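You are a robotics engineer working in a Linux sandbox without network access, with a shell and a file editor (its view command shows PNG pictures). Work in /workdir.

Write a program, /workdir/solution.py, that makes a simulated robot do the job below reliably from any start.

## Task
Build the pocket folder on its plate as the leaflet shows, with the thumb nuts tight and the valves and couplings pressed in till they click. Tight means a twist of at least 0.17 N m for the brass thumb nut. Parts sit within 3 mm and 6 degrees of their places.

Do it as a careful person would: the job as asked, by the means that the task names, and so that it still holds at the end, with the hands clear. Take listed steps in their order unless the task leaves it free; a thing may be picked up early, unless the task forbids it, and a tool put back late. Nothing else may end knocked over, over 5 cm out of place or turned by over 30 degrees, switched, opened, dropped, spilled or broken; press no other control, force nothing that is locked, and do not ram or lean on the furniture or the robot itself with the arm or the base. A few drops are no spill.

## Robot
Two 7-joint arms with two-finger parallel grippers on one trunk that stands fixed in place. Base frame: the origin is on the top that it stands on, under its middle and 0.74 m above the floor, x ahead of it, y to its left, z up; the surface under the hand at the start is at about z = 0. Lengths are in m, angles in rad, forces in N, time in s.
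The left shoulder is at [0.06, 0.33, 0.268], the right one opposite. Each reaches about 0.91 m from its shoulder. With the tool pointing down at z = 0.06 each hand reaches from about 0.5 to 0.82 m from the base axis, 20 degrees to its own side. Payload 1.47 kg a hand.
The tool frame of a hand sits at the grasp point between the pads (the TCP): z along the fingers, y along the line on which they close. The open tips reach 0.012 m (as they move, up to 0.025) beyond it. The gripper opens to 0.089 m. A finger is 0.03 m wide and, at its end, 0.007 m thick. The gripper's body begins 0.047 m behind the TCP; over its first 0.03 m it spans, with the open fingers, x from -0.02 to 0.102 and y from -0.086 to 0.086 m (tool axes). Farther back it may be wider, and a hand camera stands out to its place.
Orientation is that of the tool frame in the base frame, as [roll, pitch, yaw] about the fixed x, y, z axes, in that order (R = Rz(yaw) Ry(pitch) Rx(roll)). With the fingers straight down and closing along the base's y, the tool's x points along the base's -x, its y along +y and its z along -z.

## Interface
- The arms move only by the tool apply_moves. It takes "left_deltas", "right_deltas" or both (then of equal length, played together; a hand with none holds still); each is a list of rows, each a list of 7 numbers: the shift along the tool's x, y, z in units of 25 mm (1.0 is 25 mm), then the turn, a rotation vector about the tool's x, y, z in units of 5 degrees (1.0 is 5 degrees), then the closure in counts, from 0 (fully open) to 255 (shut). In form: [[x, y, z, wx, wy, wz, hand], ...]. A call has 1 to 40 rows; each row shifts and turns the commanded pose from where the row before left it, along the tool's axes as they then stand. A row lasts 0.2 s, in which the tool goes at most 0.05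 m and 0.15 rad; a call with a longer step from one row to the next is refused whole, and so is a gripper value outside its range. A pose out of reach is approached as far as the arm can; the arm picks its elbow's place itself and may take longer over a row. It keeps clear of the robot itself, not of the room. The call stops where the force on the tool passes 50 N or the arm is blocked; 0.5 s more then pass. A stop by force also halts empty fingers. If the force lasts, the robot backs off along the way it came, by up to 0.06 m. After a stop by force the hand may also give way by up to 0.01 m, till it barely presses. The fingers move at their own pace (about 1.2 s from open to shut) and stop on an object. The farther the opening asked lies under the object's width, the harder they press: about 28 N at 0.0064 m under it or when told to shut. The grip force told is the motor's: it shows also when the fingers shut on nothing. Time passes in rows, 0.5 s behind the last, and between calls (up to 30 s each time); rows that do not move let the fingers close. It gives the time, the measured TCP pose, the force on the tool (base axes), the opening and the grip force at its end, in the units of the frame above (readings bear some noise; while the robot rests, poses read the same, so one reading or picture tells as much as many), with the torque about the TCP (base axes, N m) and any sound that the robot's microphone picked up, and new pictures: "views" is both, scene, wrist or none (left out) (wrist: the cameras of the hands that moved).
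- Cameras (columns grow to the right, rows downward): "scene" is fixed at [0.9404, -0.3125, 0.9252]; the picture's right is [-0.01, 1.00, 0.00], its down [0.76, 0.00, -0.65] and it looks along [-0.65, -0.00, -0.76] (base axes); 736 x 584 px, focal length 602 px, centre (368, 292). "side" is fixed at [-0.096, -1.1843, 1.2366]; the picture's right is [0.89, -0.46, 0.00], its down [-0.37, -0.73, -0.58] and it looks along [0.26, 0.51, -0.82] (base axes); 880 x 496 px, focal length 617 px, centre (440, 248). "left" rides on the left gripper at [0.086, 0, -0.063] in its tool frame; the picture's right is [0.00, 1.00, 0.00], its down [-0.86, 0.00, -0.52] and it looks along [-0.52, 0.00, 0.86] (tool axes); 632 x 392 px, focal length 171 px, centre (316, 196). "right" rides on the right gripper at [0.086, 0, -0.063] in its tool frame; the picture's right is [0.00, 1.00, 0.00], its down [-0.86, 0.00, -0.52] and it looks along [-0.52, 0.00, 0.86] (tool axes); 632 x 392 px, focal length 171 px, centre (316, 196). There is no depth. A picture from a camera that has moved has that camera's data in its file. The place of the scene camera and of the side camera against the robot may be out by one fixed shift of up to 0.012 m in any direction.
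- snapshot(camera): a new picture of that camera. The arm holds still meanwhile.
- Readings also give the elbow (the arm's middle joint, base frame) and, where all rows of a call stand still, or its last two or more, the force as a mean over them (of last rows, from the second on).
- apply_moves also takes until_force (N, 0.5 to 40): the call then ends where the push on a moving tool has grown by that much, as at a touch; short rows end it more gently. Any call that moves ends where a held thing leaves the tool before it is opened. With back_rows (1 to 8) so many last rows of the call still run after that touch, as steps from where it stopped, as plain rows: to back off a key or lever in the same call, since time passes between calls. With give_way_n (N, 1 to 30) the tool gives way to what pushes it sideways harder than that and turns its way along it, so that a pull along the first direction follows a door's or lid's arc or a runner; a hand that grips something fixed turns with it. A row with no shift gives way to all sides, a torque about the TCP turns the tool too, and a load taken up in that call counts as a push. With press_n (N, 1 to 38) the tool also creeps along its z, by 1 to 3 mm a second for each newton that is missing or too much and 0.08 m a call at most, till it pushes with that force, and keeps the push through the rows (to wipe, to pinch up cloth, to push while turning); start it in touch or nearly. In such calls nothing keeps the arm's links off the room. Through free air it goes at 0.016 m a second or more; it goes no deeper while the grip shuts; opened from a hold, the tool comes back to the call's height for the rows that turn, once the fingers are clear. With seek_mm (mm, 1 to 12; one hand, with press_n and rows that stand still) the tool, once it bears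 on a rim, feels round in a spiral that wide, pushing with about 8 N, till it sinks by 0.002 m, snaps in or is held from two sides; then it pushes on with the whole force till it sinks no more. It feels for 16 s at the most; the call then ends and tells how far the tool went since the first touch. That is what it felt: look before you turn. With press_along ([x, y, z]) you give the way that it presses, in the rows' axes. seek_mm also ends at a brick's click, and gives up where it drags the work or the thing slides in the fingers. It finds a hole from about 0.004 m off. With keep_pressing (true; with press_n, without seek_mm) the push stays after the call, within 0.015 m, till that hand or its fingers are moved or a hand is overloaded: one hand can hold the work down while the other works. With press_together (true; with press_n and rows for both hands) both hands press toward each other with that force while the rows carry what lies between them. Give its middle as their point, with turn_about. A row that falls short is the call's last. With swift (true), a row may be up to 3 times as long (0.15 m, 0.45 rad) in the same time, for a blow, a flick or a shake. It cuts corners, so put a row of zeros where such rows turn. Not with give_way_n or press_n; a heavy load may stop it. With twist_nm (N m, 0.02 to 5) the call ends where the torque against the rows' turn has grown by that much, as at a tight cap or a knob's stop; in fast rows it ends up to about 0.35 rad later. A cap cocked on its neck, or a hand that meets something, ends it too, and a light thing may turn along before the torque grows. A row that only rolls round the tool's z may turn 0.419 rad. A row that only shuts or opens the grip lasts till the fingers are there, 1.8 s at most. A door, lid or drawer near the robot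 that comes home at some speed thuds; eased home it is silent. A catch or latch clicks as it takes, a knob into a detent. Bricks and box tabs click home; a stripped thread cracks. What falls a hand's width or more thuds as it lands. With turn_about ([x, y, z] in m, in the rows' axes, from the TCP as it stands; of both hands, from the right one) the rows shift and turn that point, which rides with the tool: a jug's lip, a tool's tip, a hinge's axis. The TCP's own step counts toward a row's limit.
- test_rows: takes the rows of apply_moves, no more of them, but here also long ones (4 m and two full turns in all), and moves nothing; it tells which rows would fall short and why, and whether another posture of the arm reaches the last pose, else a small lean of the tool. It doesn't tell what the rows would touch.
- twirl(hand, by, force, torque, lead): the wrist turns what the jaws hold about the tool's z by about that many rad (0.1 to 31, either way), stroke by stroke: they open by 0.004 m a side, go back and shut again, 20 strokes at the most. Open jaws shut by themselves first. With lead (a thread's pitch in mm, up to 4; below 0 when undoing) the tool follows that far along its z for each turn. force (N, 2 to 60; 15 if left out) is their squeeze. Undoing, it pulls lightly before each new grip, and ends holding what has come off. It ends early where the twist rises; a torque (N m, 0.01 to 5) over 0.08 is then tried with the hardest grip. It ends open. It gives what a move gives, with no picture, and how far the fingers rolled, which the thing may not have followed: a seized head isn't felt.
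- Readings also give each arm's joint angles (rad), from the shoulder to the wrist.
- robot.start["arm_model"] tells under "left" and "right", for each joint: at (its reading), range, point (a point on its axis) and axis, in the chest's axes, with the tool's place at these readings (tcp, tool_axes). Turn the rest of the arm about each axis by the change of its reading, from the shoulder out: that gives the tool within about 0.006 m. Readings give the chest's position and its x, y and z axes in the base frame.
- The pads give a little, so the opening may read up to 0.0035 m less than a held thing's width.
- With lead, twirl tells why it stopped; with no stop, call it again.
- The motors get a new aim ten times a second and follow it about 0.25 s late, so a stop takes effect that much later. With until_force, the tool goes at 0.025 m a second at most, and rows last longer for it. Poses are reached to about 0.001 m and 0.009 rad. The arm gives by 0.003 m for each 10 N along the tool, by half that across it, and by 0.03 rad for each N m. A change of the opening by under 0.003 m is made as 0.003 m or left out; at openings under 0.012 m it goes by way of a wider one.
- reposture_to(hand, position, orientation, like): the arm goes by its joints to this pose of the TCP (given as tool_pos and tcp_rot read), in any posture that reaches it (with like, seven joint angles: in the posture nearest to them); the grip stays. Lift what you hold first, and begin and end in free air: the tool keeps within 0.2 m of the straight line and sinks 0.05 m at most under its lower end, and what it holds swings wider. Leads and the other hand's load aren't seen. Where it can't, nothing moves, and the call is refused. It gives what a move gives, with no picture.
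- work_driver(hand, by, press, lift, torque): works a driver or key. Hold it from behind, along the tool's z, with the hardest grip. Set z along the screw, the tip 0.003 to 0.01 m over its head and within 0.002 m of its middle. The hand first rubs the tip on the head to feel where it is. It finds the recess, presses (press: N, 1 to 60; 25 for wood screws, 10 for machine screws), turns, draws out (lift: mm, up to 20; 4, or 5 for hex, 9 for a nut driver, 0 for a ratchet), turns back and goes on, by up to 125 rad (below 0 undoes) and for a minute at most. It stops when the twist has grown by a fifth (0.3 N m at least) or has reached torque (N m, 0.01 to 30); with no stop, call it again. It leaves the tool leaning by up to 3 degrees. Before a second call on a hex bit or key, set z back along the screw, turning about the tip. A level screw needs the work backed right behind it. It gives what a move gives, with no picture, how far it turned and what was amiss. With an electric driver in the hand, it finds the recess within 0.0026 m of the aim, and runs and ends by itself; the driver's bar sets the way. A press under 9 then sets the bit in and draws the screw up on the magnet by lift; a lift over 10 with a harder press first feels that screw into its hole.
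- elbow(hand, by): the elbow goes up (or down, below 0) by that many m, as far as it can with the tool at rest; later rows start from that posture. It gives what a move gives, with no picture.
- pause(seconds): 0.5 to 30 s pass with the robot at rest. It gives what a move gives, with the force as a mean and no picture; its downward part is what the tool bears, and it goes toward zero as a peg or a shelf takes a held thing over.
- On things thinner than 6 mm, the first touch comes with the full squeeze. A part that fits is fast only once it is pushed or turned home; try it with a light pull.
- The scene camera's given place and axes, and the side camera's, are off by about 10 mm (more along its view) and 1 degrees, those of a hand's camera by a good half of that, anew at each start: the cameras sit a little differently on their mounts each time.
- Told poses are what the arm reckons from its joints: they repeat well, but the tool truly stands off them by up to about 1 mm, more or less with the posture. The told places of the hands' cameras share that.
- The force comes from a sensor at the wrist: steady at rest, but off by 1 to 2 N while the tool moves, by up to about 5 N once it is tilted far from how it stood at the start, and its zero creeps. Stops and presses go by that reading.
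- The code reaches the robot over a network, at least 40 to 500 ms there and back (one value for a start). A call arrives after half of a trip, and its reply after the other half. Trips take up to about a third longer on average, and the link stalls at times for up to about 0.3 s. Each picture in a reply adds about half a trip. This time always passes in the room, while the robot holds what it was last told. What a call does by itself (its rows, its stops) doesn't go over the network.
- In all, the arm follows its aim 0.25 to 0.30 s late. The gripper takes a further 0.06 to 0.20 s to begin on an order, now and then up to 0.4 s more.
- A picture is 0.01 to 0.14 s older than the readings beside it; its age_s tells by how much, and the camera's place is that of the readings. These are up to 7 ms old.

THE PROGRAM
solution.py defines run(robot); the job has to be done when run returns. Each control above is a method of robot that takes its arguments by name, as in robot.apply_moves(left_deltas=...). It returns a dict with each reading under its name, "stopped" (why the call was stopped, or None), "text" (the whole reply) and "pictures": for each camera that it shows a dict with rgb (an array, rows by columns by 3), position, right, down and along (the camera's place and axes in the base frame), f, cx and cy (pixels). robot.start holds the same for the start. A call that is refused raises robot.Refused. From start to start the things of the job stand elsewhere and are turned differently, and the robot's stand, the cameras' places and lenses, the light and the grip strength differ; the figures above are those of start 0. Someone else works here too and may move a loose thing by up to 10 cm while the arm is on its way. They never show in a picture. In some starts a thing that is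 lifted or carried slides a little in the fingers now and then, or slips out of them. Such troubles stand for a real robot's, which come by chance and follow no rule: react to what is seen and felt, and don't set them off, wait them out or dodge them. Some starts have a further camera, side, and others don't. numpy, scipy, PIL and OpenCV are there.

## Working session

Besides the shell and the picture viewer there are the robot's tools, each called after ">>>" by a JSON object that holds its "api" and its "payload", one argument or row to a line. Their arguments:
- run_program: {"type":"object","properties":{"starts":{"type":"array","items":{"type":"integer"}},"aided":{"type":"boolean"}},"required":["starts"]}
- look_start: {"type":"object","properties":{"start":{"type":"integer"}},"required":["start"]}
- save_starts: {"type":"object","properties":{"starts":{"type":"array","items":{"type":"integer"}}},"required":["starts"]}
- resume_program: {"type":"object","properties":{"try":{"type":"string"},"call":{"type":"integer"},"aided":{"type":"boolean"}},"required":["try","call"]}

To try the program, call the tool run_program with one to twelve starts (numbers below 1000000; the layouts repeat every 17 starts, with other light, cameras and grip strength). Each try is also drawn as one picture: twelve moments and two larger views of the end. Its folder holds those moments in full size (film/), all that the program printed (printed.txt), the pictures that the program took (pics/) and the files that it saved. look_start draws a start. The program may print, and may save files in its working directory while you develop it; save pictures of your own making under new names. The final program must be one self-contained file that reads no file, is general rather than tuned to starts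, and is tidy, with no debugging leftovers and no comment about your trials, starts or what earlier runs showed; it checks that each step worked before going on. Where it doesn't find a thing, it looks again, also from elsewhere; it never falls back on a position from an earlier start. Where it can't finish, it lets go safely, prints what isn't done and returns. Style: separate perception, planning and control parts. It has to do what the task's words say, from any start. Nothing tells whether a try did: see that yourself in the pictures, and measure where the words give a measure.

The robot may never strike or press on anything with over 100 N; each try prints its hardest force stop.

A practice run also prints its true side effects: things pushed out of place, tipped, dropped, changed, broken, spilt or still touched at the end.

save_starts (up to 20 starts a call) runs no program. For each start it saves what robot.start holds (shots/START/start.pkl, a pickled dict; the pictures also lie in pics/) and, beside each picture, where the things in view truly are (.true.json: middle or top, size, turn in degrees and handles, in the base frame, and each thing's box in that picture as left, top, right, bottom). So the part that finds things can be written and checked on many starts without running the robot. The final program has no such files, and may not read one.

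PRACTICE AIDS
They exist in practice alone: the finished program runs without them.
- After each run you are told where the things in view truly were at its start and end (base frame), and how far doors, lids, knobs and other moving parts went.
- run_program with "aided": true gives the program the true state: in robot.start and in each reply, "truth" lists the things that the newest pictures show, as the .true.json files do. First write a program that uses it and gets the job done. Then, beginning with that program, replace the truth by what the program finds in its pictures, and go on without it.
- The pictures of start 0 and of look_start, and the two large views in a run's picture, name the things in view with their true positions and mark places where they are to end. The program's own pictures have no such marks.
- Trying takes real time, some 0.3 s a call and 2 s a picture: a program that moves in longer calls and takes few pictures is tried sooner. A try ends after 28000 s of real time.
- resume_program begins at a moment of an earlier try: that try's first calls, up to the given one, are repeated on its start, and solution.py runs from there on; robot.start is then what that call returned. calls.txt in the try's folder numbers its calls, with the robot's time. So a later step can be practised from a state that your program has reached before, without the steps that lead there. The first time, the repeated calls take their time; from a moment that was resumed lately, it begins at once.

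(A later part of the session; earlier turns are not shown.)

View /workdir/runs/033_start95/film.png

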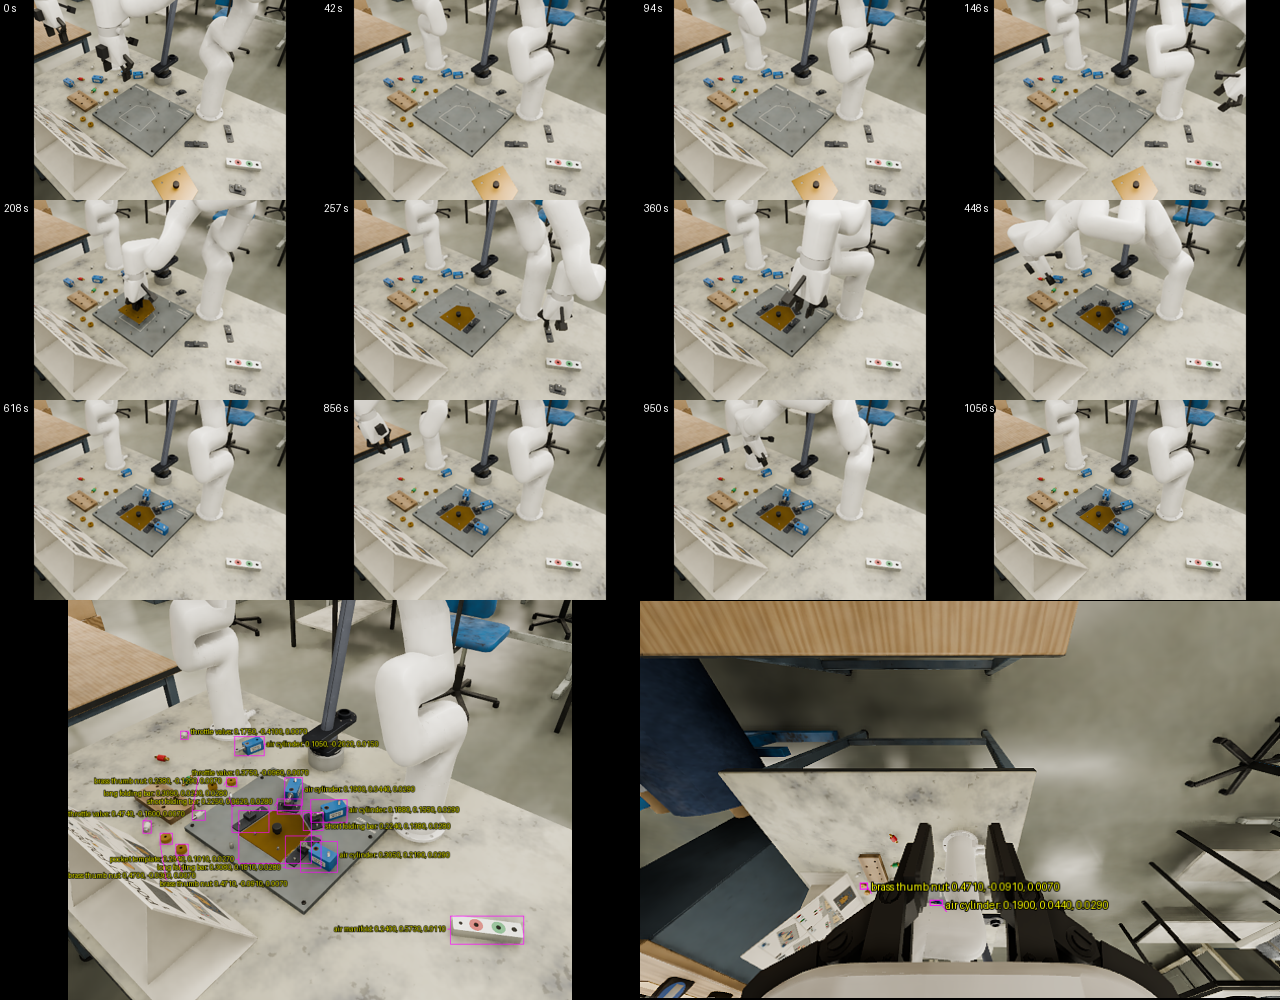

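View /workdir/runs/033_start94/film.png

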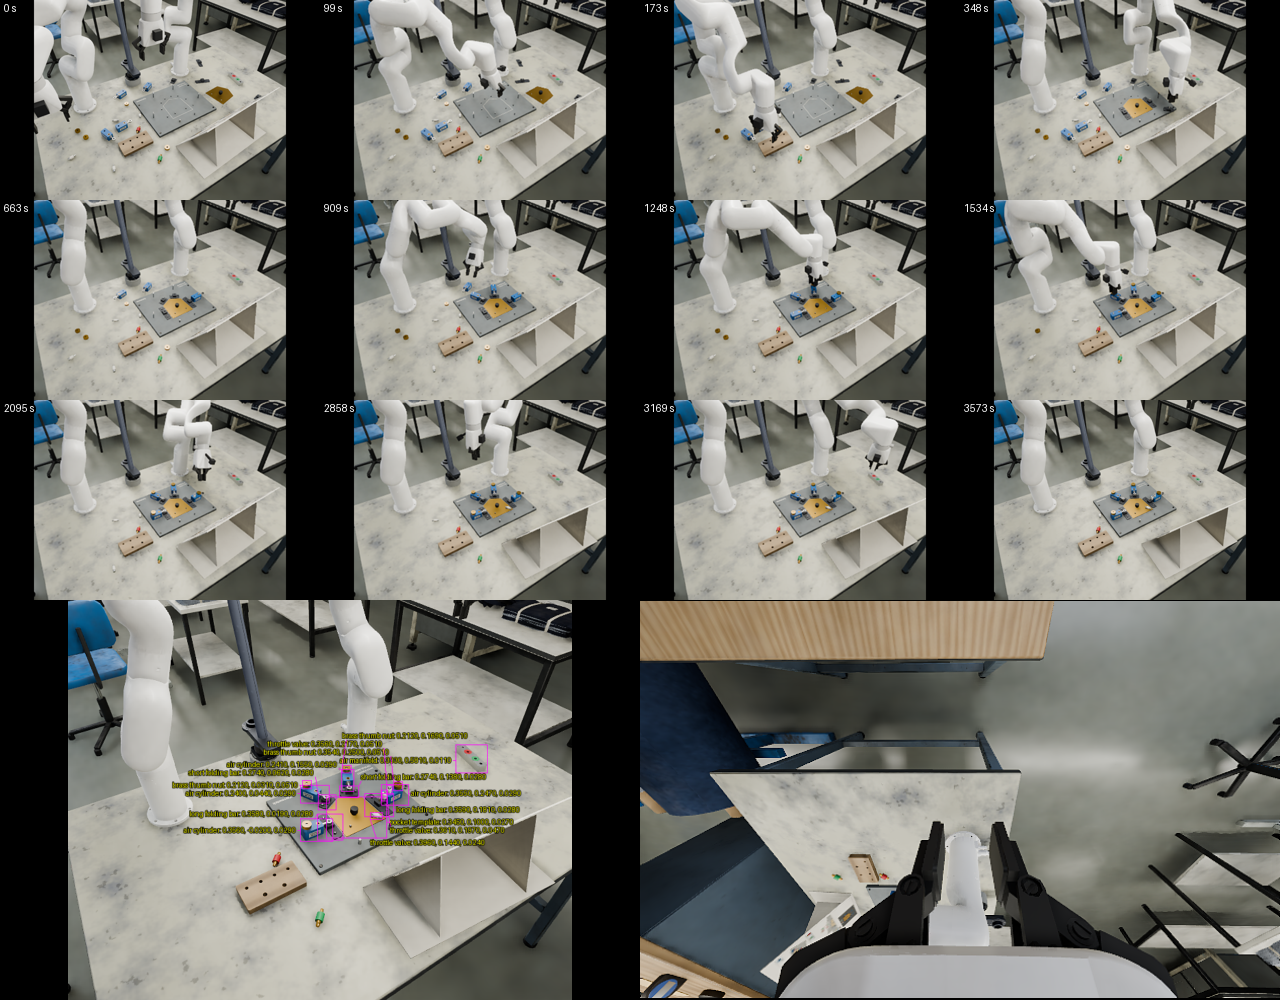

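```bash
cd /workdir && cat src/d1_robot.py src/d2_paths.py
```

```text
# =============================================================================
# Planning
# =============================================================================

JOINT_LOW = np.array([-3.054, -2.025, -3.054, -0.052, -3.054, -0.85, -3.054])
JOINT_HIGH = np.array([3.054, 2.059, 3.054, 3.07, 3.054, 3.107, 3.054])
UPPER_ARM = np.array([0.0525, 0, 0.293])
FOREARM = np.array([-0.0775, 0, 0.3425])
WRIST_TO_TCP = np.array([-0.076, 0, 0.247])
FLANGE = turn(Z, np.pi)

# Balls (x, y, z, radius in mm) that cover the right arm's links, from the foot to the wrist.
LINK_BALLS = [
    [(0, 0, z, 47) for z in (-250, -220, -190, -160, -130)],
    [(0, 0, -110, 47), (0, -20, -60, 47), (0, -20, 0, 47)],
    [(0, 30, 0, 47), (0, 65, 30, 45), (0, 70, 90, 45), (0, 45, 120, 45), (0, 0, 120, 47),
     (0, 0, 170, 45)],
    [(-52, 0, -80, 44), (-40, 10, -40, 44), (0, 25, 0, 44)],
    [(0, -20, 0, 43), (0, -65, 0, 40), (-40, -65, 40, 40), (-77, -60, 80, 40), (-77, 0, 90, 42),
     (-77, 0, 150, 40)],
    [(0, 0, -170, 40), (0, -20, -120, 37), (0, -55, -70, 30), (0, -62, 0, 36)],
    [(0, 20, 0, 40), (-40, 0, 0, 42), (-76, 0, 0, 40), (-76, 0, 50, 40)],
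]
BALL_LINK = np.concatenate([[link] * len(balls) for link, balls in enumerate(LINK_BALLS)])
BALL_PAIRS = np.nonzero(BALL_LINK[:, None] >= BALL_LINK + 3 + (BALL_LINK[:, None] < 5))
MAST_BALLS = MM * np.array(
    [(0, 0, z, 25) for z in range(20, 130, 20)]
    + [(-8 - 152 * s, 0, 120 + 630 * s, 24) for s in np.linspace(0, 1, 24)] + [(-120, 0, 820, 80)])


def turns(axis, angles):
    """A stack of poses, each turned about the y or z axis."""
    a, b = (0, 1) if axis is Z else (2, 0)
    poses = np.zeros(np.shape(angles) + (4, 4)) + np.eye(4)
    poses[..., a, a] = poses[..., b, b] = np.cos(angles)
    poses[..., b, a] = np.sin(angles)
    poses[..., a, b] = -poses[..., b, a]
    return poses


class Linkage:
    """Forward and inverse kinematics of one arm.  Joints count as on the right arm."""

    def __init__(self, side, start):
        mirror = -1 if side == "left" else 1
        self.signs = np.array([mirror, 1, mirror, 1, mirror, 1, mirror])
        self.shoulder = np.add(start["chest position"], start["arm_model"][side]["point"][1])
        balls = np.concatenate(LINK_BALLS) * MM
        self.centres, self.radii = balls[:, :3] * (1, mirror, 1), balls[:, 3]

    def frames(self, joints):
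        """The poses of the foot, the six links and the tool, for rows of joint angles."""
        q = np.atleast_2d(joints).T
        steps = [turns(Z, q[0]), turns(Y, q[1]), turns(Z, q[2]) @ shift(UPPER_ARM),
                 turns(Y, q[3]), shift(FOREARM) @ turns(Z, q[4]), turns(Y, q[5]),
                 shift(WRIST_TO_TCP) @ turns(Z, q[6]) @ FLANGE]
        poses = [np.tile(shift(self.shoulder), (q.shape[1], 1, 1))]
        for step in steps:
            poses.append(poses[-1] @ step)
        return np.stack(poses, 1)

    def tool(self, joints):
        return self.frames(joints)[:, -1]

    def balls(self, frames):
        links = frames[:, BALL_LINK]
        return np.einsum("nbij,bj->nbi", links[..., :3, :3], self.centres) + links[..., :3, 3]

    def alike(self, a, b):
        """Whether two postures put the elbow and all beyond it in about the same place."""
        balls = self.balls(self.frames([a, b]))[:, BALL_LINK > 3]
        return length(balls[0] - balls[1]).max() < 0.05 and np.abs(a - b)[3:].max() < 0.4

    def solve(self, pose, rolls=np.linspace(-2.85, 2.85, 58), spare=0.1):
        """All postures that reach the pose with the last joint at one of the given angles."""
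        sixth = pose @ FLANGE @ turns(Z, -rolls) @ shift(-WRIST_TO_TCP)
        span = np.einsum("nji,nj->ni", sixth[:, :3, :3], sixth[:, :3, 3] - self.shoulder)
        upper, fore = length(UPPER_ARM), length(FOREARM)
        straight = np.arccos(UPPER_ARM @ FOREARM / (upper * fore))
        found = []
        with np.errstate(invalid="ignore"):
            q4 = straight + np.arccos((length(span) ** 2 - upper ** 2 - fore ** 2)
                                      / (2 * upper * fore))
            local = turns(Y, -q4)[:, :3, :3] @ UPPER_ARM + FOREARM
            spread = np.arccos(local[:, 2] / np.hypot(span[:, 0], span[:, 2]))
            for branch in (spread, -spread):
                q6 = wrap(np.arctan2(-span[:, 0], span[:, 2]) + branch)
                fifth = np.einsum("nij,nj->ni", turns(Y, q6)[:, :3, :3], span)
                q5 = wrap(np.arctan2(0, local[:, 0]) - np.arctan2(fifth[:, 1], fifth[:, 0]))
                third = sixth @ turns(Y, -q6) @ turns(Z, -q5) @ turns(Y, -q4)
                for sign in (1, -1):
                    found.append(np.c_[np.arctan2(sign * third[:, 1, 2], sign * third[:, 0, 2]),
                                       sign * np.arccos(third[:, 2, 2]),
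                                       np.arctan2(sign * third[:, 2, 1], -sign * third[:, 2, 0]),
                                       q4, q5, q6, rolls])
            found = np.vstack(found)
            within = ((found > JOINT_LOW + spare) & (found < JOINT_HIGH - spare)).all(1)
            return found[within & (found[:, 3] > straight + 0.35)]

    def follow(self, joints, poses):
        """The postures in which the arm goes on through nearby poses, or None."""
        postures = []
        for pose in poses:
            found = self.solve(pose, joints[6] + np.linspace(-0.5, 0.5, 21), spare=0.05)
            found = found[np.abs(found - joints).max(1) < 0.8]
            if not len(found):
                return None
            joints = found[length(found - joints).argmin()]
            postures.append(joints)
        return np.array(postures)


class Workspace:
    """Tells how much room an arm has among the things, the robot itself and the room."""

    LIMIT = 0.03
    SELF_MARGIN = 0.012
    LINK_MARGIN = 0.02
    SHY_IN_TRAVEL, SHY_AT_WORK = 0.02, 0.007
    BEHIND = -0.55

    def __init__(self, arm, other_balls, obstacles, floor, opening, load=None):
        self.arm, self.obstacles, self.floor = arm, obstacles, floor
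        self.other_balls, self.load = other_balls, load
        self.tool = Boxes.joined([gripper(opening).boxes] + ([load] if load else []))

    def tool_room(self, poses):
        """The gap between the gripper with its load and the things or the floor set for it."""
        boxes = self.tool.at(poses)
        gaps = np.minimum(boxes.gaps(self.obstacles, self.LIMIT), boxes.floors() - self.floor)
        return gaps.reshape(-1, len(self.tool.poses)).min(1)

    def arm_room(self, joints, shy=SHY_IN_TRAVEL):
        """What is left of the margins round the links; the other arm gets so much more of one."""
        balls = np.vstack([MAST_BALLS, self.other_balls + (0, 0, 0, shy)])
        frames = self.arm.frames(joints)
        centres, radii = self.arm.balls(frames), self.arm.radii
        a, b = BALL_PAIRS
        own = (length(centres[:, a] - centres[:, b]) - radii[a] - radii[b]).min(1)
        outer, outer_radii = centres[:, BALL_LINK > 1], radii[BALL_LINK > 1]
        others = (length(outer[:, :, None] - balls[:, :3]) - balls[:, 3]).min(2)
        near = np.concatenate([centres[:, BALL_LINK < 5],
                               np.zeros((len(frames), 1, 1)) + balls[:, :3]], 1)
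        local = (near - frames[:, -1, None, :3, 3]) @ frames[:, -1, :3, :3]
        tool = self.tool.distances(local.reshape(-1, 3)).min(0).reshape(len(frames), -1)
        tool -= np.r_[radii[BALL_LINK < 5], balls[:, 3]]
        things = np.minimum(outer[..., 0] - self.BEHIND, outer[..., 2])
        tall = self.obstacles[self.obstacles.halves.max(1) > 0.02]
        things = np.minimum(things, tall.distances(outer.reshape(-1, 3))
                            .min(0, initial=1).reshape(things.shape))
        robot = np.min([own, (others - outer_radii).min(1), tool.min(1)], 0)
        return np.minimum(robot - self.SELF_MARGIN,
                          (things - outer_radii).min(1) - self.LINK_MARGIN)

    def postures(self, pose, near, shy=SHY_IN_TRAVEL):
        """Yields free postures at a pose as (cost, joints), the best first and no two alike."""
        joints = self.arm.solve(pose)
        costs = strain(joints) + 0.2 * joint_distance(joints, near)
        rooms = np.full(len(joints), np.nan)
        while costs.min(initial=np.inf) < np.inf:
            best = costs.argmin()
            if np.isnan(rooms[best]):
                batch = np.argsort(np.where(np.isnan(rooms), costs, np.inf))[:24]
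                batch = batch[np.isnan(rooms[batch]) & (costs[batch] < np.inf)]
                rooms[batch] = self.arm_room(joints[batch], shy)
                costs[batch] += np.where(rooms[batch] > 0, cramp(rooms[batch]), np.inf)
            else:
                yield costs[best], joints[best]
                costs[joint_distance(joints, joints[best]) < 0.35] = np.inf


def joint_distance(a, b):
    return length((a - b) * (1, 1, 0.8, 0.8, 0.6, 0.6, 0.3))


def cramp(room):
    return 50 * np.maximum(0.025 - room, 0)


def strain(joints):
    """How awkward postures are: near the joints' ends, with a low elbow or a twisted or flipped wrist."""
    spare = np.minimum(joints - JOINT_LOW, JOINT_HIGH - joints)
    return (3 * np.maximum(0.45 - spare, 0).sum(-1) + 0.25 * np.abs(joints[..., 4])
            + 0.1 * np.abs(joints[..., 2]) + np.maximum(np.abs(joints[..., [2, 4]]) - 1.6, 0).sum(-1)
            + 2 * np.maximum(np.abs(joints[..., 1]) - 0.9, 0)
            + 2 * np.maximum(0.35 - np.abs(np.sin(joints[..., 5])), 0)
            + 1.5 * (joints[..., 5] < 0) + 6 * np.maximum(joints[..., 3] - 2.85, 0))


class PathPlanner:
    """Finds ways through joint space that keep clear of everything."""

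    TOOL_MARGIN = 0.015

    def __init__(self, space, start, goal):
        self.space, self.start, self.goal = space, start, goal
        ends = np.array([start, goal])
        self.arm_margin = min(0.01, space.arm_room(ends).min() - 0.002)
        self.tool_margin = min(self.TOOL_MARGIN,
                               space.tool_room(space.arm.tool(ends)).min() - 0.002)

    def _clear(self, joints):
        """Which postures keep the margins, with the hand low and not pointing up."""
        tools = self.space.arm.tool(joints)
        clear = (tools[:, 2, 2] < 0.4) & (tools[:, 2, 3] < 0.7)
        for check in (lambda: self.space.tool_room(tools[clear]) >= self.tool_margin,
                      lambda: self.space.arm_room(joints[clear]) >= self.arm_margin):
            if clear.any():
                clear[clear] = check()
        return clear

    def _free(self, a, b):
        line = np.linspace(a, b, int(joint_distance(a, b) / 0.04) + 2)
        return self._clear(line[::6]).all() and self._clear(line).all()

    def _waypoints(self, seed, count=120):
        """Postures near the straight way, and easy ones all round with the hand pointing down."""
        random = np.random.default_rng(seed)
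        between = self.start + random.uniform(-0.1, 1.1, (2 * count, 1)) * (self.goal - self.start)
        near, easy = between[:count], between[count:]
        near += random.normal(size=near.shape) * random.uniform(0.05, 0.5, (count, 1))
        easy[:, :5] = np.c_[easy[:, 0], np.zeros((count, 4))] \
            + random.uniform((-1, -1.2, -0.4, 1.3, -0.4), (1, 0.5, 0.4, 2.8, 0.4), (count, 5))
        easy[:, 5] = np.pi - easy[:, 1] - easy[:, 3] + random.uniform(-0.7, 0.4, count)
        points = np.clip(between, JOINT_LOW + 0.15, JOINT_HIGH - 0.15)
        return points[self._clear(points)]

    def plan(self, patience, variant=0, trail=()):
        """The postures to go through, ending with the goal, or None.

        Variants take detours.  The trail leads back the way the arm came, and is taken gladly.
        """
        if not variant and self._free(self.start, self.goal):
            return self._in_pieces([self.start, self.goal])
        points = np.vstack([self.start, self.goal, *trail, self._waypoints(variant)])
        places = self.space.arm.tool(points)[:, :3, 3]
        costs = joint_distance(points[:, None], points) + 2 * length(places[:, None] - places) + 0.3
        back = [0, *range(2, 2 + len(trail))]
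        costs[back[1:], back[:-1]] = costs[back[:-1], back[1:]] = 0.05
        costs[0, 1] = costs[1, 0] = 0
        free = set()
        for _ in range(patience):
            onward = dijkstra(costs, indices=1, return_predecessors=True)[1]
            path = [0]
            while path[-1] > -1 and path[-1] != 1:
                path.append(onward[path[-1]])
            if path[-1] != 1:
                return None
            for a, b in reversed(list(zip(path, path[1:]))):
                if (a, b) not in free and not self._free(points[a], points[b]):
                    costs[a, b] = costs[b, a] = 0
                    break
                free.add((a, b))
            else:
                return self._in_pieces(points[path])
        return None

    def _in_pieces(self, path):
        """Cuts a path into pieces in which the tool goes nearly straight and doesn't sink."""
        pieces = []
        for a, b in zip(path, path[1:]):
            places = self.space.arm.tool(np.linspace(a, b, 12))[:, :3, 3]
            along = unit(places[-1] - places[0])
            aside = length(np.cross(places - places[0], along)).max()
            overshoot = length(places - (places[0] + places[-1]) / 2).max() \
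                - length(places[-1] - places[0]) / 2
            sink = min(places[0, 2], places[-1, 2]) - places[:, 2].min()
            if max(aside, overshoot) > 0.13 or sink > 0.03:
                pieces += self._in_pieces([a, (a + b) / 2, b])
            else:
                pieces.append(b)
        return pieces


def arm_balls(arm, joints):
    """An arm with its gripper as rows of centre and radius."""
    frames = arm.frames(joints)
    hand = np.array([(0, 0, -0.14, 0.06), (0, 0, -0.07, 0.09), (0, 0, -0.01, 0.065),
                     (0.08, 0, -0.1, 0.06)])
    return np.r_[np.c_[arm.balls(frames)[0], arm.radii],
                 np.c_[carry(frames[0, -1], hand[:, :3]), hand[:, 3]]]
```

```bash
cd /workdir && cat src/d3_transfers.py
```

```text
SIDES = {"left": 1, "right": -1}
OTHER = {"left": "right", "right": "left"}
ALL_YAWS = np.arange(0, 360, 30) * DEG
TILTS = np.array([0, 15, -15, 30, -30, 45, -38, 58]) * DEG
PARTS_HEIGHT, STRAY_HEIGHT, TRAVEL_HEIGHT, LEAFLET_HEIGHT = 0.035, 0.053, 0.085, 0.29
HOVER, RELEASE, DROP = 0.045, 7 * MM, 4 * MM
MOST_LEAN, MOST_ROLL = 65 * DEG, 27 * DEG
NUT_WIDTH, NUT_GRIP = 23.5 * MM, 4 * MM

# A grip gives the tool's pose in the thing's frame.  An approach leads to the tool's pose at
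# a thing or a seat, from a hover that lies one step back.  A station adds the hand, its posture
# over the hover at the height at which it travels, and its posture at the approach's end.
Grip = namedtuple("Grip", "cost tool width")
Approach = namedtuple("Approach", "cost pose back opening")
Station = namedtuple("Station", "cost approach side joints low")
Transfer = namedtuple("Transfer", "cost thing grip station goals")
Shove = namedtuple("Shove", "cost thing station way")


def by_cost(options):
    return sorted(options, key=lambda option: option[0])


def distance_between(a, b):
    """How far two poses lie apart; a turn counts as the way that it takes 50 mm from its axis."""
    six = untwist(inverse(a) @ b)
    return length(six[:3]) + 0.05 * length(six[3:])


def pad_point(tilt, sunk, tip):
    """The middle of the level line across a pad that runs so far above its lowest corner."""
    rise = abs(np.sin(tilt))
    along = min(sunk / max(rise, 1e-9), 2 * PAD_HALF)
    back = (sunk + max(sunk - 2 * PAD_HALF * rise, 0)) / np.cos(tilt) / 2
    return np.array([np.sign(tilt) * (along / 2 - PAD_HALF), 0, tip - back])


def level_axes(across, down):
    """The tool's axes when it closes along a direction and points down as well as it can."""
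    ahead = unit(np.cross(across, down))
    return frame(np.column_stack([ahead, across, np.cross(ahead, across)]))


def cuts(shape, opening, tools):
    """Whether the gripper would cut a shape at one of these poses in the shape's frame."""
    return gripper(opening).boxes.at(tools).distances(np.vstack([shape.points, shape.corners])).min() == 0


@functools.lru_cache(maxsize=None)
def usual_grips(kind):
    """The ways to take a thing that lies as usual."""
    grips = []
    for site, sign, tilt in itertools.product(kind.sites, (1, -1), TILTS):
        point, width = np.multiply(site.point, MM), site.width * MM
        level = shift(point) @ level_axes(sign * np.array(site.axis), kind.down)
        sunk = min(site.depth * MM + PAD_HALF * abs(np.sin(tilt)), site.deepest * MM,
                   carry(kind.resting(kind.down), point)[2] - 1.5 * MM)
        for share in (0, 0.5, -0.5, 1, -1) if site.reach > 5 else (0,):
            tool = level @ shift(share * site.reach * MM * X) @ turn(Y, tilt) \
                @ shift(-pad_point(tilt, sunk, tip_reach(width)))
            if not cuts(kind.shape, width + 2 * MM, tool):
                grips.append(Grip(site.cost + 2 * abs(tilt) + 0.6 * abs(share), tool, width))
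    return grips


def holds(patch, centre, tip):
    """Places for the TCP at which the pads cover part of a patch, and how poorly they hold there.

    All points are in the tool's axes.  A wide contact near the thing's centre holds best.
    """
    (x0, _, z0), (x1, _, z1) = patch.min(0), patch.max(0)
    places = np.array([(x, patch[0, 1], z - tip) for x in np.arange(x0 - 12 * MM, x1 + 12 * MM, 2 * MM)
                       for z in np.arange(z0 + 3 * MM, min(z1 + 10 * MM, z0 + 45 * MM), 1.5 * MM)])
    x, _, z = np.moveaxis(patch - places[:, None], 2, 0)
    covered = (np.abs(x) < PAD_HALF - 2 * MM) & (z < tip - 2 * MM) & (z > tip - 0.025)
    places, covered = places[covered.sum(1) > 1], covered[covered.sum(1) > 1]
    shares = covered / covered.sum(1, keepdims=True)
    middles = shares @ patch
    spreads = np.sqrt((shares * length(patch - middles[:, None]) ** 2).sum(1))
    return places, (6 * MM + 0.3 * length(middles - centre)) / (spreads + MM)


def free_grips(thing, floor, down):
    """The ways to take a thing however it lies on a floor, so as to set it on the table with a direction down."""
    lying, rests = raised(thing.pose, -floor), [raised(rest, DROP) for rest in thing.kind.rests(down)]
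    for handle, sign, tilt in itertools.product(thing.kind.handles, (1, -1), np.arange(-6, 9) * 7.5 * DEG):
        axes = level_axes(sign * np.array(handle.axis), thing.down) @ turn(Y, tilt)
        fitting = [rest for rest in rests if is_workable(rest @ axes)]
        if abs(thing.down @ handle.axis) > (0.2 if thing.kind.is_round else 0.72) or not fitting:
            continue
        width = handle.width * MM
        patch = np.unique(list(itertools.product(*np.linspace(handle.low, handle.high, 13).T)), axis=0) * MM
        places, costs = holds(carry(inverse(axes), patch), carry(inverse(axes), thing.kind.centre),
                              tip_reach(width))

        def is_clear(pose):
            lowest = gripper(width).boxes.at(pose @ axes).floors().min()
            return lowest + places @ (pose @ axes)[2, :3] > 1.5 * MM

        costs[~(is_clear(lying) & np.any([is_clear(rest) for rest in fitting], 0))] = np.inf
        for _ in range(8):
            if costs.min(initial=np.inf) < 6:
                best = costs.argmin()
                tool = axes @ shift(places[best])
                blocked = cuts(thing.shape, width + 2 * MM, tool)
                if not blocked:
                    yield Grip(costs[best] + abs(tilt), tool, width)
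                costs[length(places - places[best]) < (3 if blocked else 7) * MM] = np.inf


def is_workable(tool):
    """Whether the tool points down enough, with its fingers side by side."""
    return -tool[2, 2] > np.cos(MOST_LEAN) and abs(tool[2, 1]) < np.sin(MOST_ROLL)


def way_stations(thing):
    """The directions that may be down next as a thing is turned to lie as usual, the best first.

    With each goes whether it is only worth taking if the last step can follow from there.
    A thing that is let go leaning drops the rest of the way.
    """
    kind = thing.kind
    axis = unit(untwist(turn_onto(kind.down, thing.down))[3:])
    leaning = [(carry(turn(axis, angle * DEG), kind.down), False) for angle in (25, 45, 60)]
    stations = [(kind.down, False)]
    if thing.lean > 60 * DEG:
        stations += leaning[:1] + [(end, True) for end in kind.ends]
    if thing.lean > 100 * DEG:
        stations += leaning[1:]
    return stations + [(thing.down, False)] * int(thing.lean > 30 * DEG)


def elbow_room(pose, back, opening, obstacles):
    """What is left of the gripper's margins, 4 mm at most, on its way from a hover to a pose."""
    boxes = gripper(opening).boxes
    margins = np.where(np.arange(len(boxes.poses)) < FINGER_BOXES, 0.7 * MM, 4 * MM)
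    if (boxes.at(pose).floors() < margins).any():
        return -np.inf
    room = 4 * MM
    for shares in ([0], [0.15, 0.35, 0.65, 1]):
        if room > -MM:
            gaps = boxes.at([shift(share * back) @ pose for share in shares]).gaps(obstacles, 8 * MM)
            room = min(room, (gaps.reshape(len(shares), -1) - margins).min())
    return room


def tightness(room):
    return 0.25 * (4 - room / MM)


def approach_to_take(thing, grip, obstacles):
    """The way in for the open fingers, along them or from straight above, or None."""
    pose = thing.pose @ grip.tool
    backs = [-0.06 * pose[:3, 2]] * bool(pose[2, 2] > -0.98) + [HOVER * Z]
    for spare, back in itertools.product((12 * MM, 7 * MM, 5 * MM), backs):
        room = min(elbow_room(pose, back, grip.width + spare, obstacles), spare / 2 - 2 * MM)
        steps = np.array([shift(share * back) for share in (0.15, 0.3, 0.6, 1)])
        if room > 0 and not cuts(thing.shape, grip.width + spare, inverse(thing.pose) @ steps @ pose):
            apart = obstacles.gaps(thing.boxes, MM) > (-np.inf if back[:2].any() else 0)
            if thing.boxes.at(steps).gaps(obstacles[apart], MM).min() > 0:
                return Approach(tightness(room), pose, back, grip.width + spare)
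    return None


def approaches_to_push(thing, way, floor, obstacles):
    """The ways down behind a thing from which the shut fingertips can push it along."""
    ahead, tips = unit(way), (floor + 2 * MM, carry(thing.pose, thing.kind.centre)[2] - MM)
    for turning, aside, tip in itertools.product((90, -90, 0, 180), (0, 6 * MM, -6 * MM), tips):
        place = carry(thing.pose, thing.kind.centre) * (1, 1, 0) + aside * np.cross(Z, ahead)
        pose = raised(shift(place), tip + tip_reach(0)) @ pointing(heading(way) + turning * DEG)
        while cuts(thing.shape, 0, inverse(thing.pose) @ pose):
            pose = shift(-2 * MM * ahead) @ pose
        pose = shift(-2 * MM * ahead) @ pose
        room = min(elbow_room(shift(share * way) @ pose, HOVER * Z, 0, obstacles) for share in (0, 0.5, 1))
        if room > 0:
            yield Approach(tightness(room) + 100 * (abs(aside) + tip - tips[0]) + (turning % 180 == 0),
                           pose, HOVER * Z, 0.0)


def approaches_to_leave(kind, grip, goals, obstacles, least=0.0):
    """The ways down to those of the goals at which the fingers can open."""
    found = []
    for pose in filter(is_workable, np.array(goals) @ grip.tool):
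        back = max(HOVER, kind.entry + 0.012) * Z
        room = elbow_room(pose, back, grip.width + RELEASE, obstacles)
        if room > least:
            found.append(Approach(np.pi - lean_of(pose) + tightness(room), pose, back, grip.width + RELEASE))
    return by_cost(found)[:26]


def spins(kind, seat):
    """The poses that do for a seat."""
    count = 24 if kind in PLUGS else 12 if kind.is_round else 1
    return [seat @ turn(Z, 2 * np.pi * k / count) for k in range(count)]


class Planner:
    """Chooses hands, grips and postures.  The hand that doesn't work is taken to be parked."""

    AWKWARD = 8.5

    def __init__(self, scene, arms, parked):
        self.scene, self.arms, self.parked = scene, arms, parked
        self.failures, self.floor = [], LEAFLET_HEIGHT
        self._stations = {}

    def choose_parking(self):
        """Has each arm wait turned outward, as far back as its surroundings need."""
        for side, arm in self.arms.items():
            space = self.space(side, FULL_OPENING, self.scene.obstacles())
            for yaw in SIDES[side] * np.array([90, 115, 140]) * DEG:
                pose = planar(*arm.shoulder[:2], yaw) @ shift((0.37, 0, 0.38)) @ pointing(0)
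                if space.tool_room(pose)[0] >= space.LIMIT:
                    break
            postures = arm.solve(pose)
            self.parked[side] = postures[strain(postures).argmin()]

    def space(self, side, opening, obstacles, load=None, other_joints=None):
        other = OTHER[side]
        joints = self.parked[other] if other_joints is None else other_joints
        return Workspace(self.arms[side], arm_balls(self.arms[other], joints), obstacles, self.floor,
                         opening, load)

    def nearer_side(self, point):
        return min(SIDES, key=lambda side: length(point[:2] - self.arms[side].shoulder[:2]))

    def lookouts(self, side, opening, mount, spot, distance, near, yaws, tilts, overhead):
        """Postures in which the hand's camera faces a spot or is right over it, the best first."""
        space = self.space(side, opening, self.scene.obstacles())
        found = []
        for (rank, tilt), yaw in itertools.product(enumerate(tilts), yaws):
            camera = pointing(yaw, tilt) @ mount
            eye = spot + distance * (Z if overhead else -camera[:3, 2])
            pose = shift(eye - place_of(camera)) @ pointing(yaw, tilt)
            if len(found) < 12 and space.tool_room(pose)[0] > 0.02:
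                found += [(cost + 0.6 * min(rank, 1) + self._doubt(side, joints), joints)
                          for cost, joints in itertools.islice(space.postures(pose, near), 1)]
        return [joints for _, joints in by_cost(found)]

    def _station(self, side, approach, load, obstacles, near):
        """How an arm gets down along an approach from the height at which it travels, or None."""
        key = side, approach.opening, (np.round([*approach.pose.flat, *approach.back], 4) + 0).tobytes()
        if key not in self._stations:
            space = self.space(side, approach.opening, obstacles, load)
            self._stations[key] = self._way_down(side, space, approach, near)
        return self._stations[key]

    def _way_down(self, side, space, approach, near):
        hover = shift(approach.back) @ approach.pose
        top = space.load.at(approach.pose).tops().max() if space.load else 0
        rise = max(max(TRAVEL_HEIGHT, top) - space.tool.at(hover).floors().min(), 0) * Z
        ways = [[shift(share * (rise + retreat * self.away_from_other(side, hover))) @ hover
                 for share in (0, 0.33, 0.67, 1)] for retreat in (0, 0.03, 0.06)]
        ways = [way for way in ways
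                if space.tool.at(way).gaps(space.obstacles, space.LIMIT).min() > 2 * MM]
        lows = space.postures(approach.pose, near, space.SHY_AT_WORK)
        found = []
        for cost, low in itertools.islice(lows, 4 if ways else 0):
            for way in ways:
                postures = space.arm.follow(low, way)
                if postures is None or space.arm_room(postures, space.SHY_AT_WORK).min() < 0:
                    continue
                room, doubt = space.arm_room(postures[-1])[0], self._doubt(side, postures[-1])
                if room > 0 and doubt < np.inf:
                    total = cost + approach.cost + cramp(room) + cramp(space.tool_room(way[-1])[0])
                    found.append(Station(total + doubt, approach, side, postures[-1], low))
                    if not doubt:
                        return by_cost(found)[0]
                    break
        return by_cost(found)[0] if found else None

    def _doubt(self, side, joints):
        """What it costs that a hand has failed near this pose; too many failures rule it out."""
        pose = self.arms[side].tool(joints)[0]
        near = [(where, tried) for where, tried in self.failures
                if distance_between(self.arms[where].tool(tried)[0], pose) < 0.025]
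        own = [tried for where, tried in near if where == side]
        same = sum(joint_distance(tried, joints) < 0.3 for tried in own)
        return 3 * len(near) + same if same < 2 and len(own) < 4 else np.inf

    def away_from_other(self, side, pose):
        return unit((place_of(pose) - self.arms[OTHER[side]].shoulder) * (1, 1, 0))

    def _stations_for(self, side, approaches, load, obstacles, near):
        return by_cost(filter(None, (self._station(side, approach, load, obstacles, near)
                                     for approach in approaches)))

    def placings(self, side, held, width, goals, near):
        """The stations at which a held thing, given in the tool's frame, comes to one of the goals."""
        self._stations.clear()
        obstacles = self.scene.obstacles()
        ends = approaches_to_leave(held.kind, Grip(0, inverse(held.pose), width), goals, obstacles)
        return self._stations_for(side, ends, held.boxes, obstacles, near)

    def transfer(self, options, goals, postures, enough=8):
        """The best way to bring a thing to one of the goals, or None; options are things with grips."""
        self._stations.clear()
        around = {thing: self.scene.obstacles(but=thing) for thing in options}
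        found = []
        for _, grip, thing in by_cost((grip.cost, grip, thing)
                                      for thing, grips in options.items() for grip in grips):
            if len(found) >= enough or any(plan.cost < grip.cost + 1 for plan in found):
                break
            obstacles, load = around[thing], thing.shape.boxes.at(inverse(grip.tool))
            start = approach_to_take(thing, grip, obstacles)
            ends = start and approaches_to_leave(thing.kind, grip, goals, obstacles)
            for side, near in postures.items() if ends else ():
                take = self._station(side, start, load, obstacles, near)
                leave = take and self._stations_for(side, ends, load, obstacles, take.joints)
                if leave:
                    found.append(Transfer(grip.cost + take.cost + leave[0].cost, thing, grip, take, goals))
        return by_cost(found)[0] if found else None

    def overheads(self, thing, height, opening, postures):
        """The stations at which the fingertips, pointing down, stand so high over a fitted thing's origin."""
        self._stations.clear()
        obstacles = self.scene.obstacles(but=thing)
        tool = raised(shift(place_of(thing.pose)), height + tip_reach(opening))
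        approaches = [Approach(0, tool @ pointing(yaw), HOVER * Z, opening) for yaw in ALL_YAWS]
        return by_cost(station for side, near in postures.items()
                       for station in self._stations_for(side, approaches, None, obstacles, near))

    def turnings(self, nut, postures):
        """The stations from which a nut can be turned, each with how far the hand may roll either way."""
        obstacles, opening = self.scene.obstacles(but=nut), NUT_WIDTH + 10 * MM
        found = []
        for station in self.overheads(nut, NUT_GRIP, opening, postures):
            space = self.space(station.side, opening, obstacles)
            rolls = np.arange(1, 7) * 0.2
            joints = station.low + np.outer(np.r_[rolls, -rolls], np.eye(7)[6])
            gaps = space.tool.at(space.arm.tool(joints)).gaps(obstacles, space.LIMIT)
            free = (space.arm_room(joints) > 3 * MM) & (np.abs(joints[:, 6]) < 2.8) \
                & (gaps.reshape(len(joints), -1)[:, :FINGER_BOXES].min(1) > MM) \
                & (gaps.reshape(len(joints), -1)[:, FINGER_BOXES:].min(1) > 8 * MM)
            roll = 0.2 * np.cumprod(free.reshape(2, -1).all(0)).sum()
            found += [(station.cost + 1.5 / roll, station, roll)] if roll else []
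        return [option[1:] for option in by_cost(found)]

    def resting_places(self, kind, down, but=None, count=5):
        """For each of the best free spots on the table, the frames there in which a thing may rest."""
        points, room = self.scene.free_spots(but)
        reach = np.min([np.abs(length(points[:, :2] - arm.shoulder[:2]) - 0.4)
                        for arm in self.arms.values()], 0)
        score = np.minimum(room - kind.shape.radius, 0.1) - 0.25 * reach \
            - 0.05 * length(points - place_of(self.scene.plate.pose))
        boxes, obstacles = kind.shape.boxes.at(kind.resting(down)), self.scene.obstacles(but)
        for index in np.argsort(-score)[:150]:
            places = [planar(*points[index, :2], yaw) for yaw in ALL_YAWS]
            places = [place for place in places if count and score[index] > -np.inf
                      and boxes.at(place).gaps(obstacles, 0.02).min() > 0.01]
            if places:
                score[length(points - points[index]) < 0.1] = -np.inf
                count -= 1
                yield places

    def _relay(self, thing, grips, down, onward, postures, worth=np.inf, drop=0.0):
        """A transfer that lays a thing where the onward way costs less than worth, or None.

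        The thing may be let go so far above the table.
        """
        kind, obstacles = thing.kind, self.scene.obstacles(but=thing)
        options = {thing: [grip for grip in grips if approach_to_take(thing, grip, obstacles)]}

        def to(places, enough):
            goals = [place @ rest for place in places for rest in kind.rests(down)]
            plan = self.transfer(options, [raised(goal, drop) for goal in goals], postures, enough)
            return plan and plan._replace(goals=goals)

        for places in self.resting_places(kind, down, but=thing) if options[thing] else ():
            if to(places, 1):
                ranked = by_cost((onward(Thing(kind, place @ kind.resting(down))), place) for place in places)
                ranked = [place for cost, place in ranked if cost < worth]
                for count in (2, len(ranked)) if ranked else ():
                    plan = to(ranked[:count], 4)
                    if plan and plan.cost < worth:
                        return plan
        return None

    def _cost(self, thing, grips, goals, postures):
        plan = self.transfer({thing: grips}, goals, postures, 2)
        return plan.cost if plan else np.inf

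    def _onward(self, things, goals, postures):
        """For things that lie about as usual the straight transfer, or else a relay."""
        straight = self.transfer({thing: usual_grips(thing.kind) for thing in things}, goals, postures)
        if straight and straight.cost < self.AWKWARD:
            return straight
        plans = (self._relay(thing, usual_grips(thing.kind), thing.kind.down,
                             lambda laid: self._cost(laid, usual_grips(laid.kind), goals, postures),
                             postures, straight.cost - 1.5 if straight else np.inf) for thing in things)
        return next(filter(None, plans), straight)

    def _righting(self, thing, postures):
        """A transfer that lays a thing in the open, as it usually lies or on the way to that."""
        kind, floor = thing.kind, floor_at(self.scene.floors, thing.middle)
        usual = [raised(rest, DROP) for rest in kind.rests(kind.down)]
        for down, goes_on in way_stations(thing):
            further = list(free_grips(Thing(kind, kind.resting(down)), 0, kind.down)) if goes_on else []

            def onward(laid):
                goals = [planar(*laid.middle[:2], yaw) @ rest for rest in usual for yaw in ALL_YAWS]
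                return self._cost(laid, further, goals, postures) if goes_on else 0

            plan = self._relay(thing, free_grips(thing, floor, down), down, onward, postures, drop=DROP)
            if plan:
                return plan
        return None

    def _shove(self, thing, postures):
        """A push that brings a thing out of a tight place to where it can be gripped, or None."""
        kind, obstacles, ways = thing.kind, self.scene.obstacles(but=thing), []
        floor = floor_at(self.scene.floors, thing.middle)
        grips = [grip for down, _ in way_stations(thing) for grip in free_grips(thing, floor, down)]
        grips = grips[::len(grips) // 16 + 1]

        def freedom(way):
            moved = Thing(kind, shift(way) @ thing.pose)
            return np.mean([bool(approach_to_take(moved, grip, obstacles)) for grip in grips] or 0)

        least, now = min(thing.boxes.at(shift(2 * MM * Z)).gaps(obstacles, MM).min(), 0) - MM, freedom(0 * Z)
        for (x, y), distance in itertools.product(circle(1, corners=24), (0.02, 0.035, 0.05)):
            way = distance * np.array([x, y, 0])
            swept = thing.boxes.at([shift(share * way + 2 * MM * Z) for share in np.linspace(0.2, 1, 5)])
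            if swept.gaps(obstacles, MM).min() > least and freedom(way) > now:
                ways.append((20 * distance - 4 * freedom(way), way))
        self._stations.clear()
        for cost, way in by_cost(ways):
            approaches = by_cost(approaches_to_push(thing, way, floor, obstacles))
            for station in by_cost(station for side, near in postures.items() for station in self._stations_for(
                    side, approaches[:6], None, self.scene.obstacles(), near)):
                if self.arms[station.side].follow(station.low, [shift(way) @ station.approach.pose]) is not None:
                    return Shove(cost + station.cost, thing, station, way)
        return None

    def next_move(self, things, goals, postures):
        """The next move that brings one of the things toward a goal; what lies amiss comes first."""
        groups = [[thing] for thing in things if not thing.lies_as_usual]
        for group in groups + [[thing for thing in things if thing.lies_as_usual]]:
            move = self._onward([thing for thing in group if thing.lean < 30 * DEG], goals, postures)
            for remedy, thing in itertools.product((self._righting, self._shove), group):
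                move = move or remedy(thing, postures)
            if move:
                return move
        return None
```

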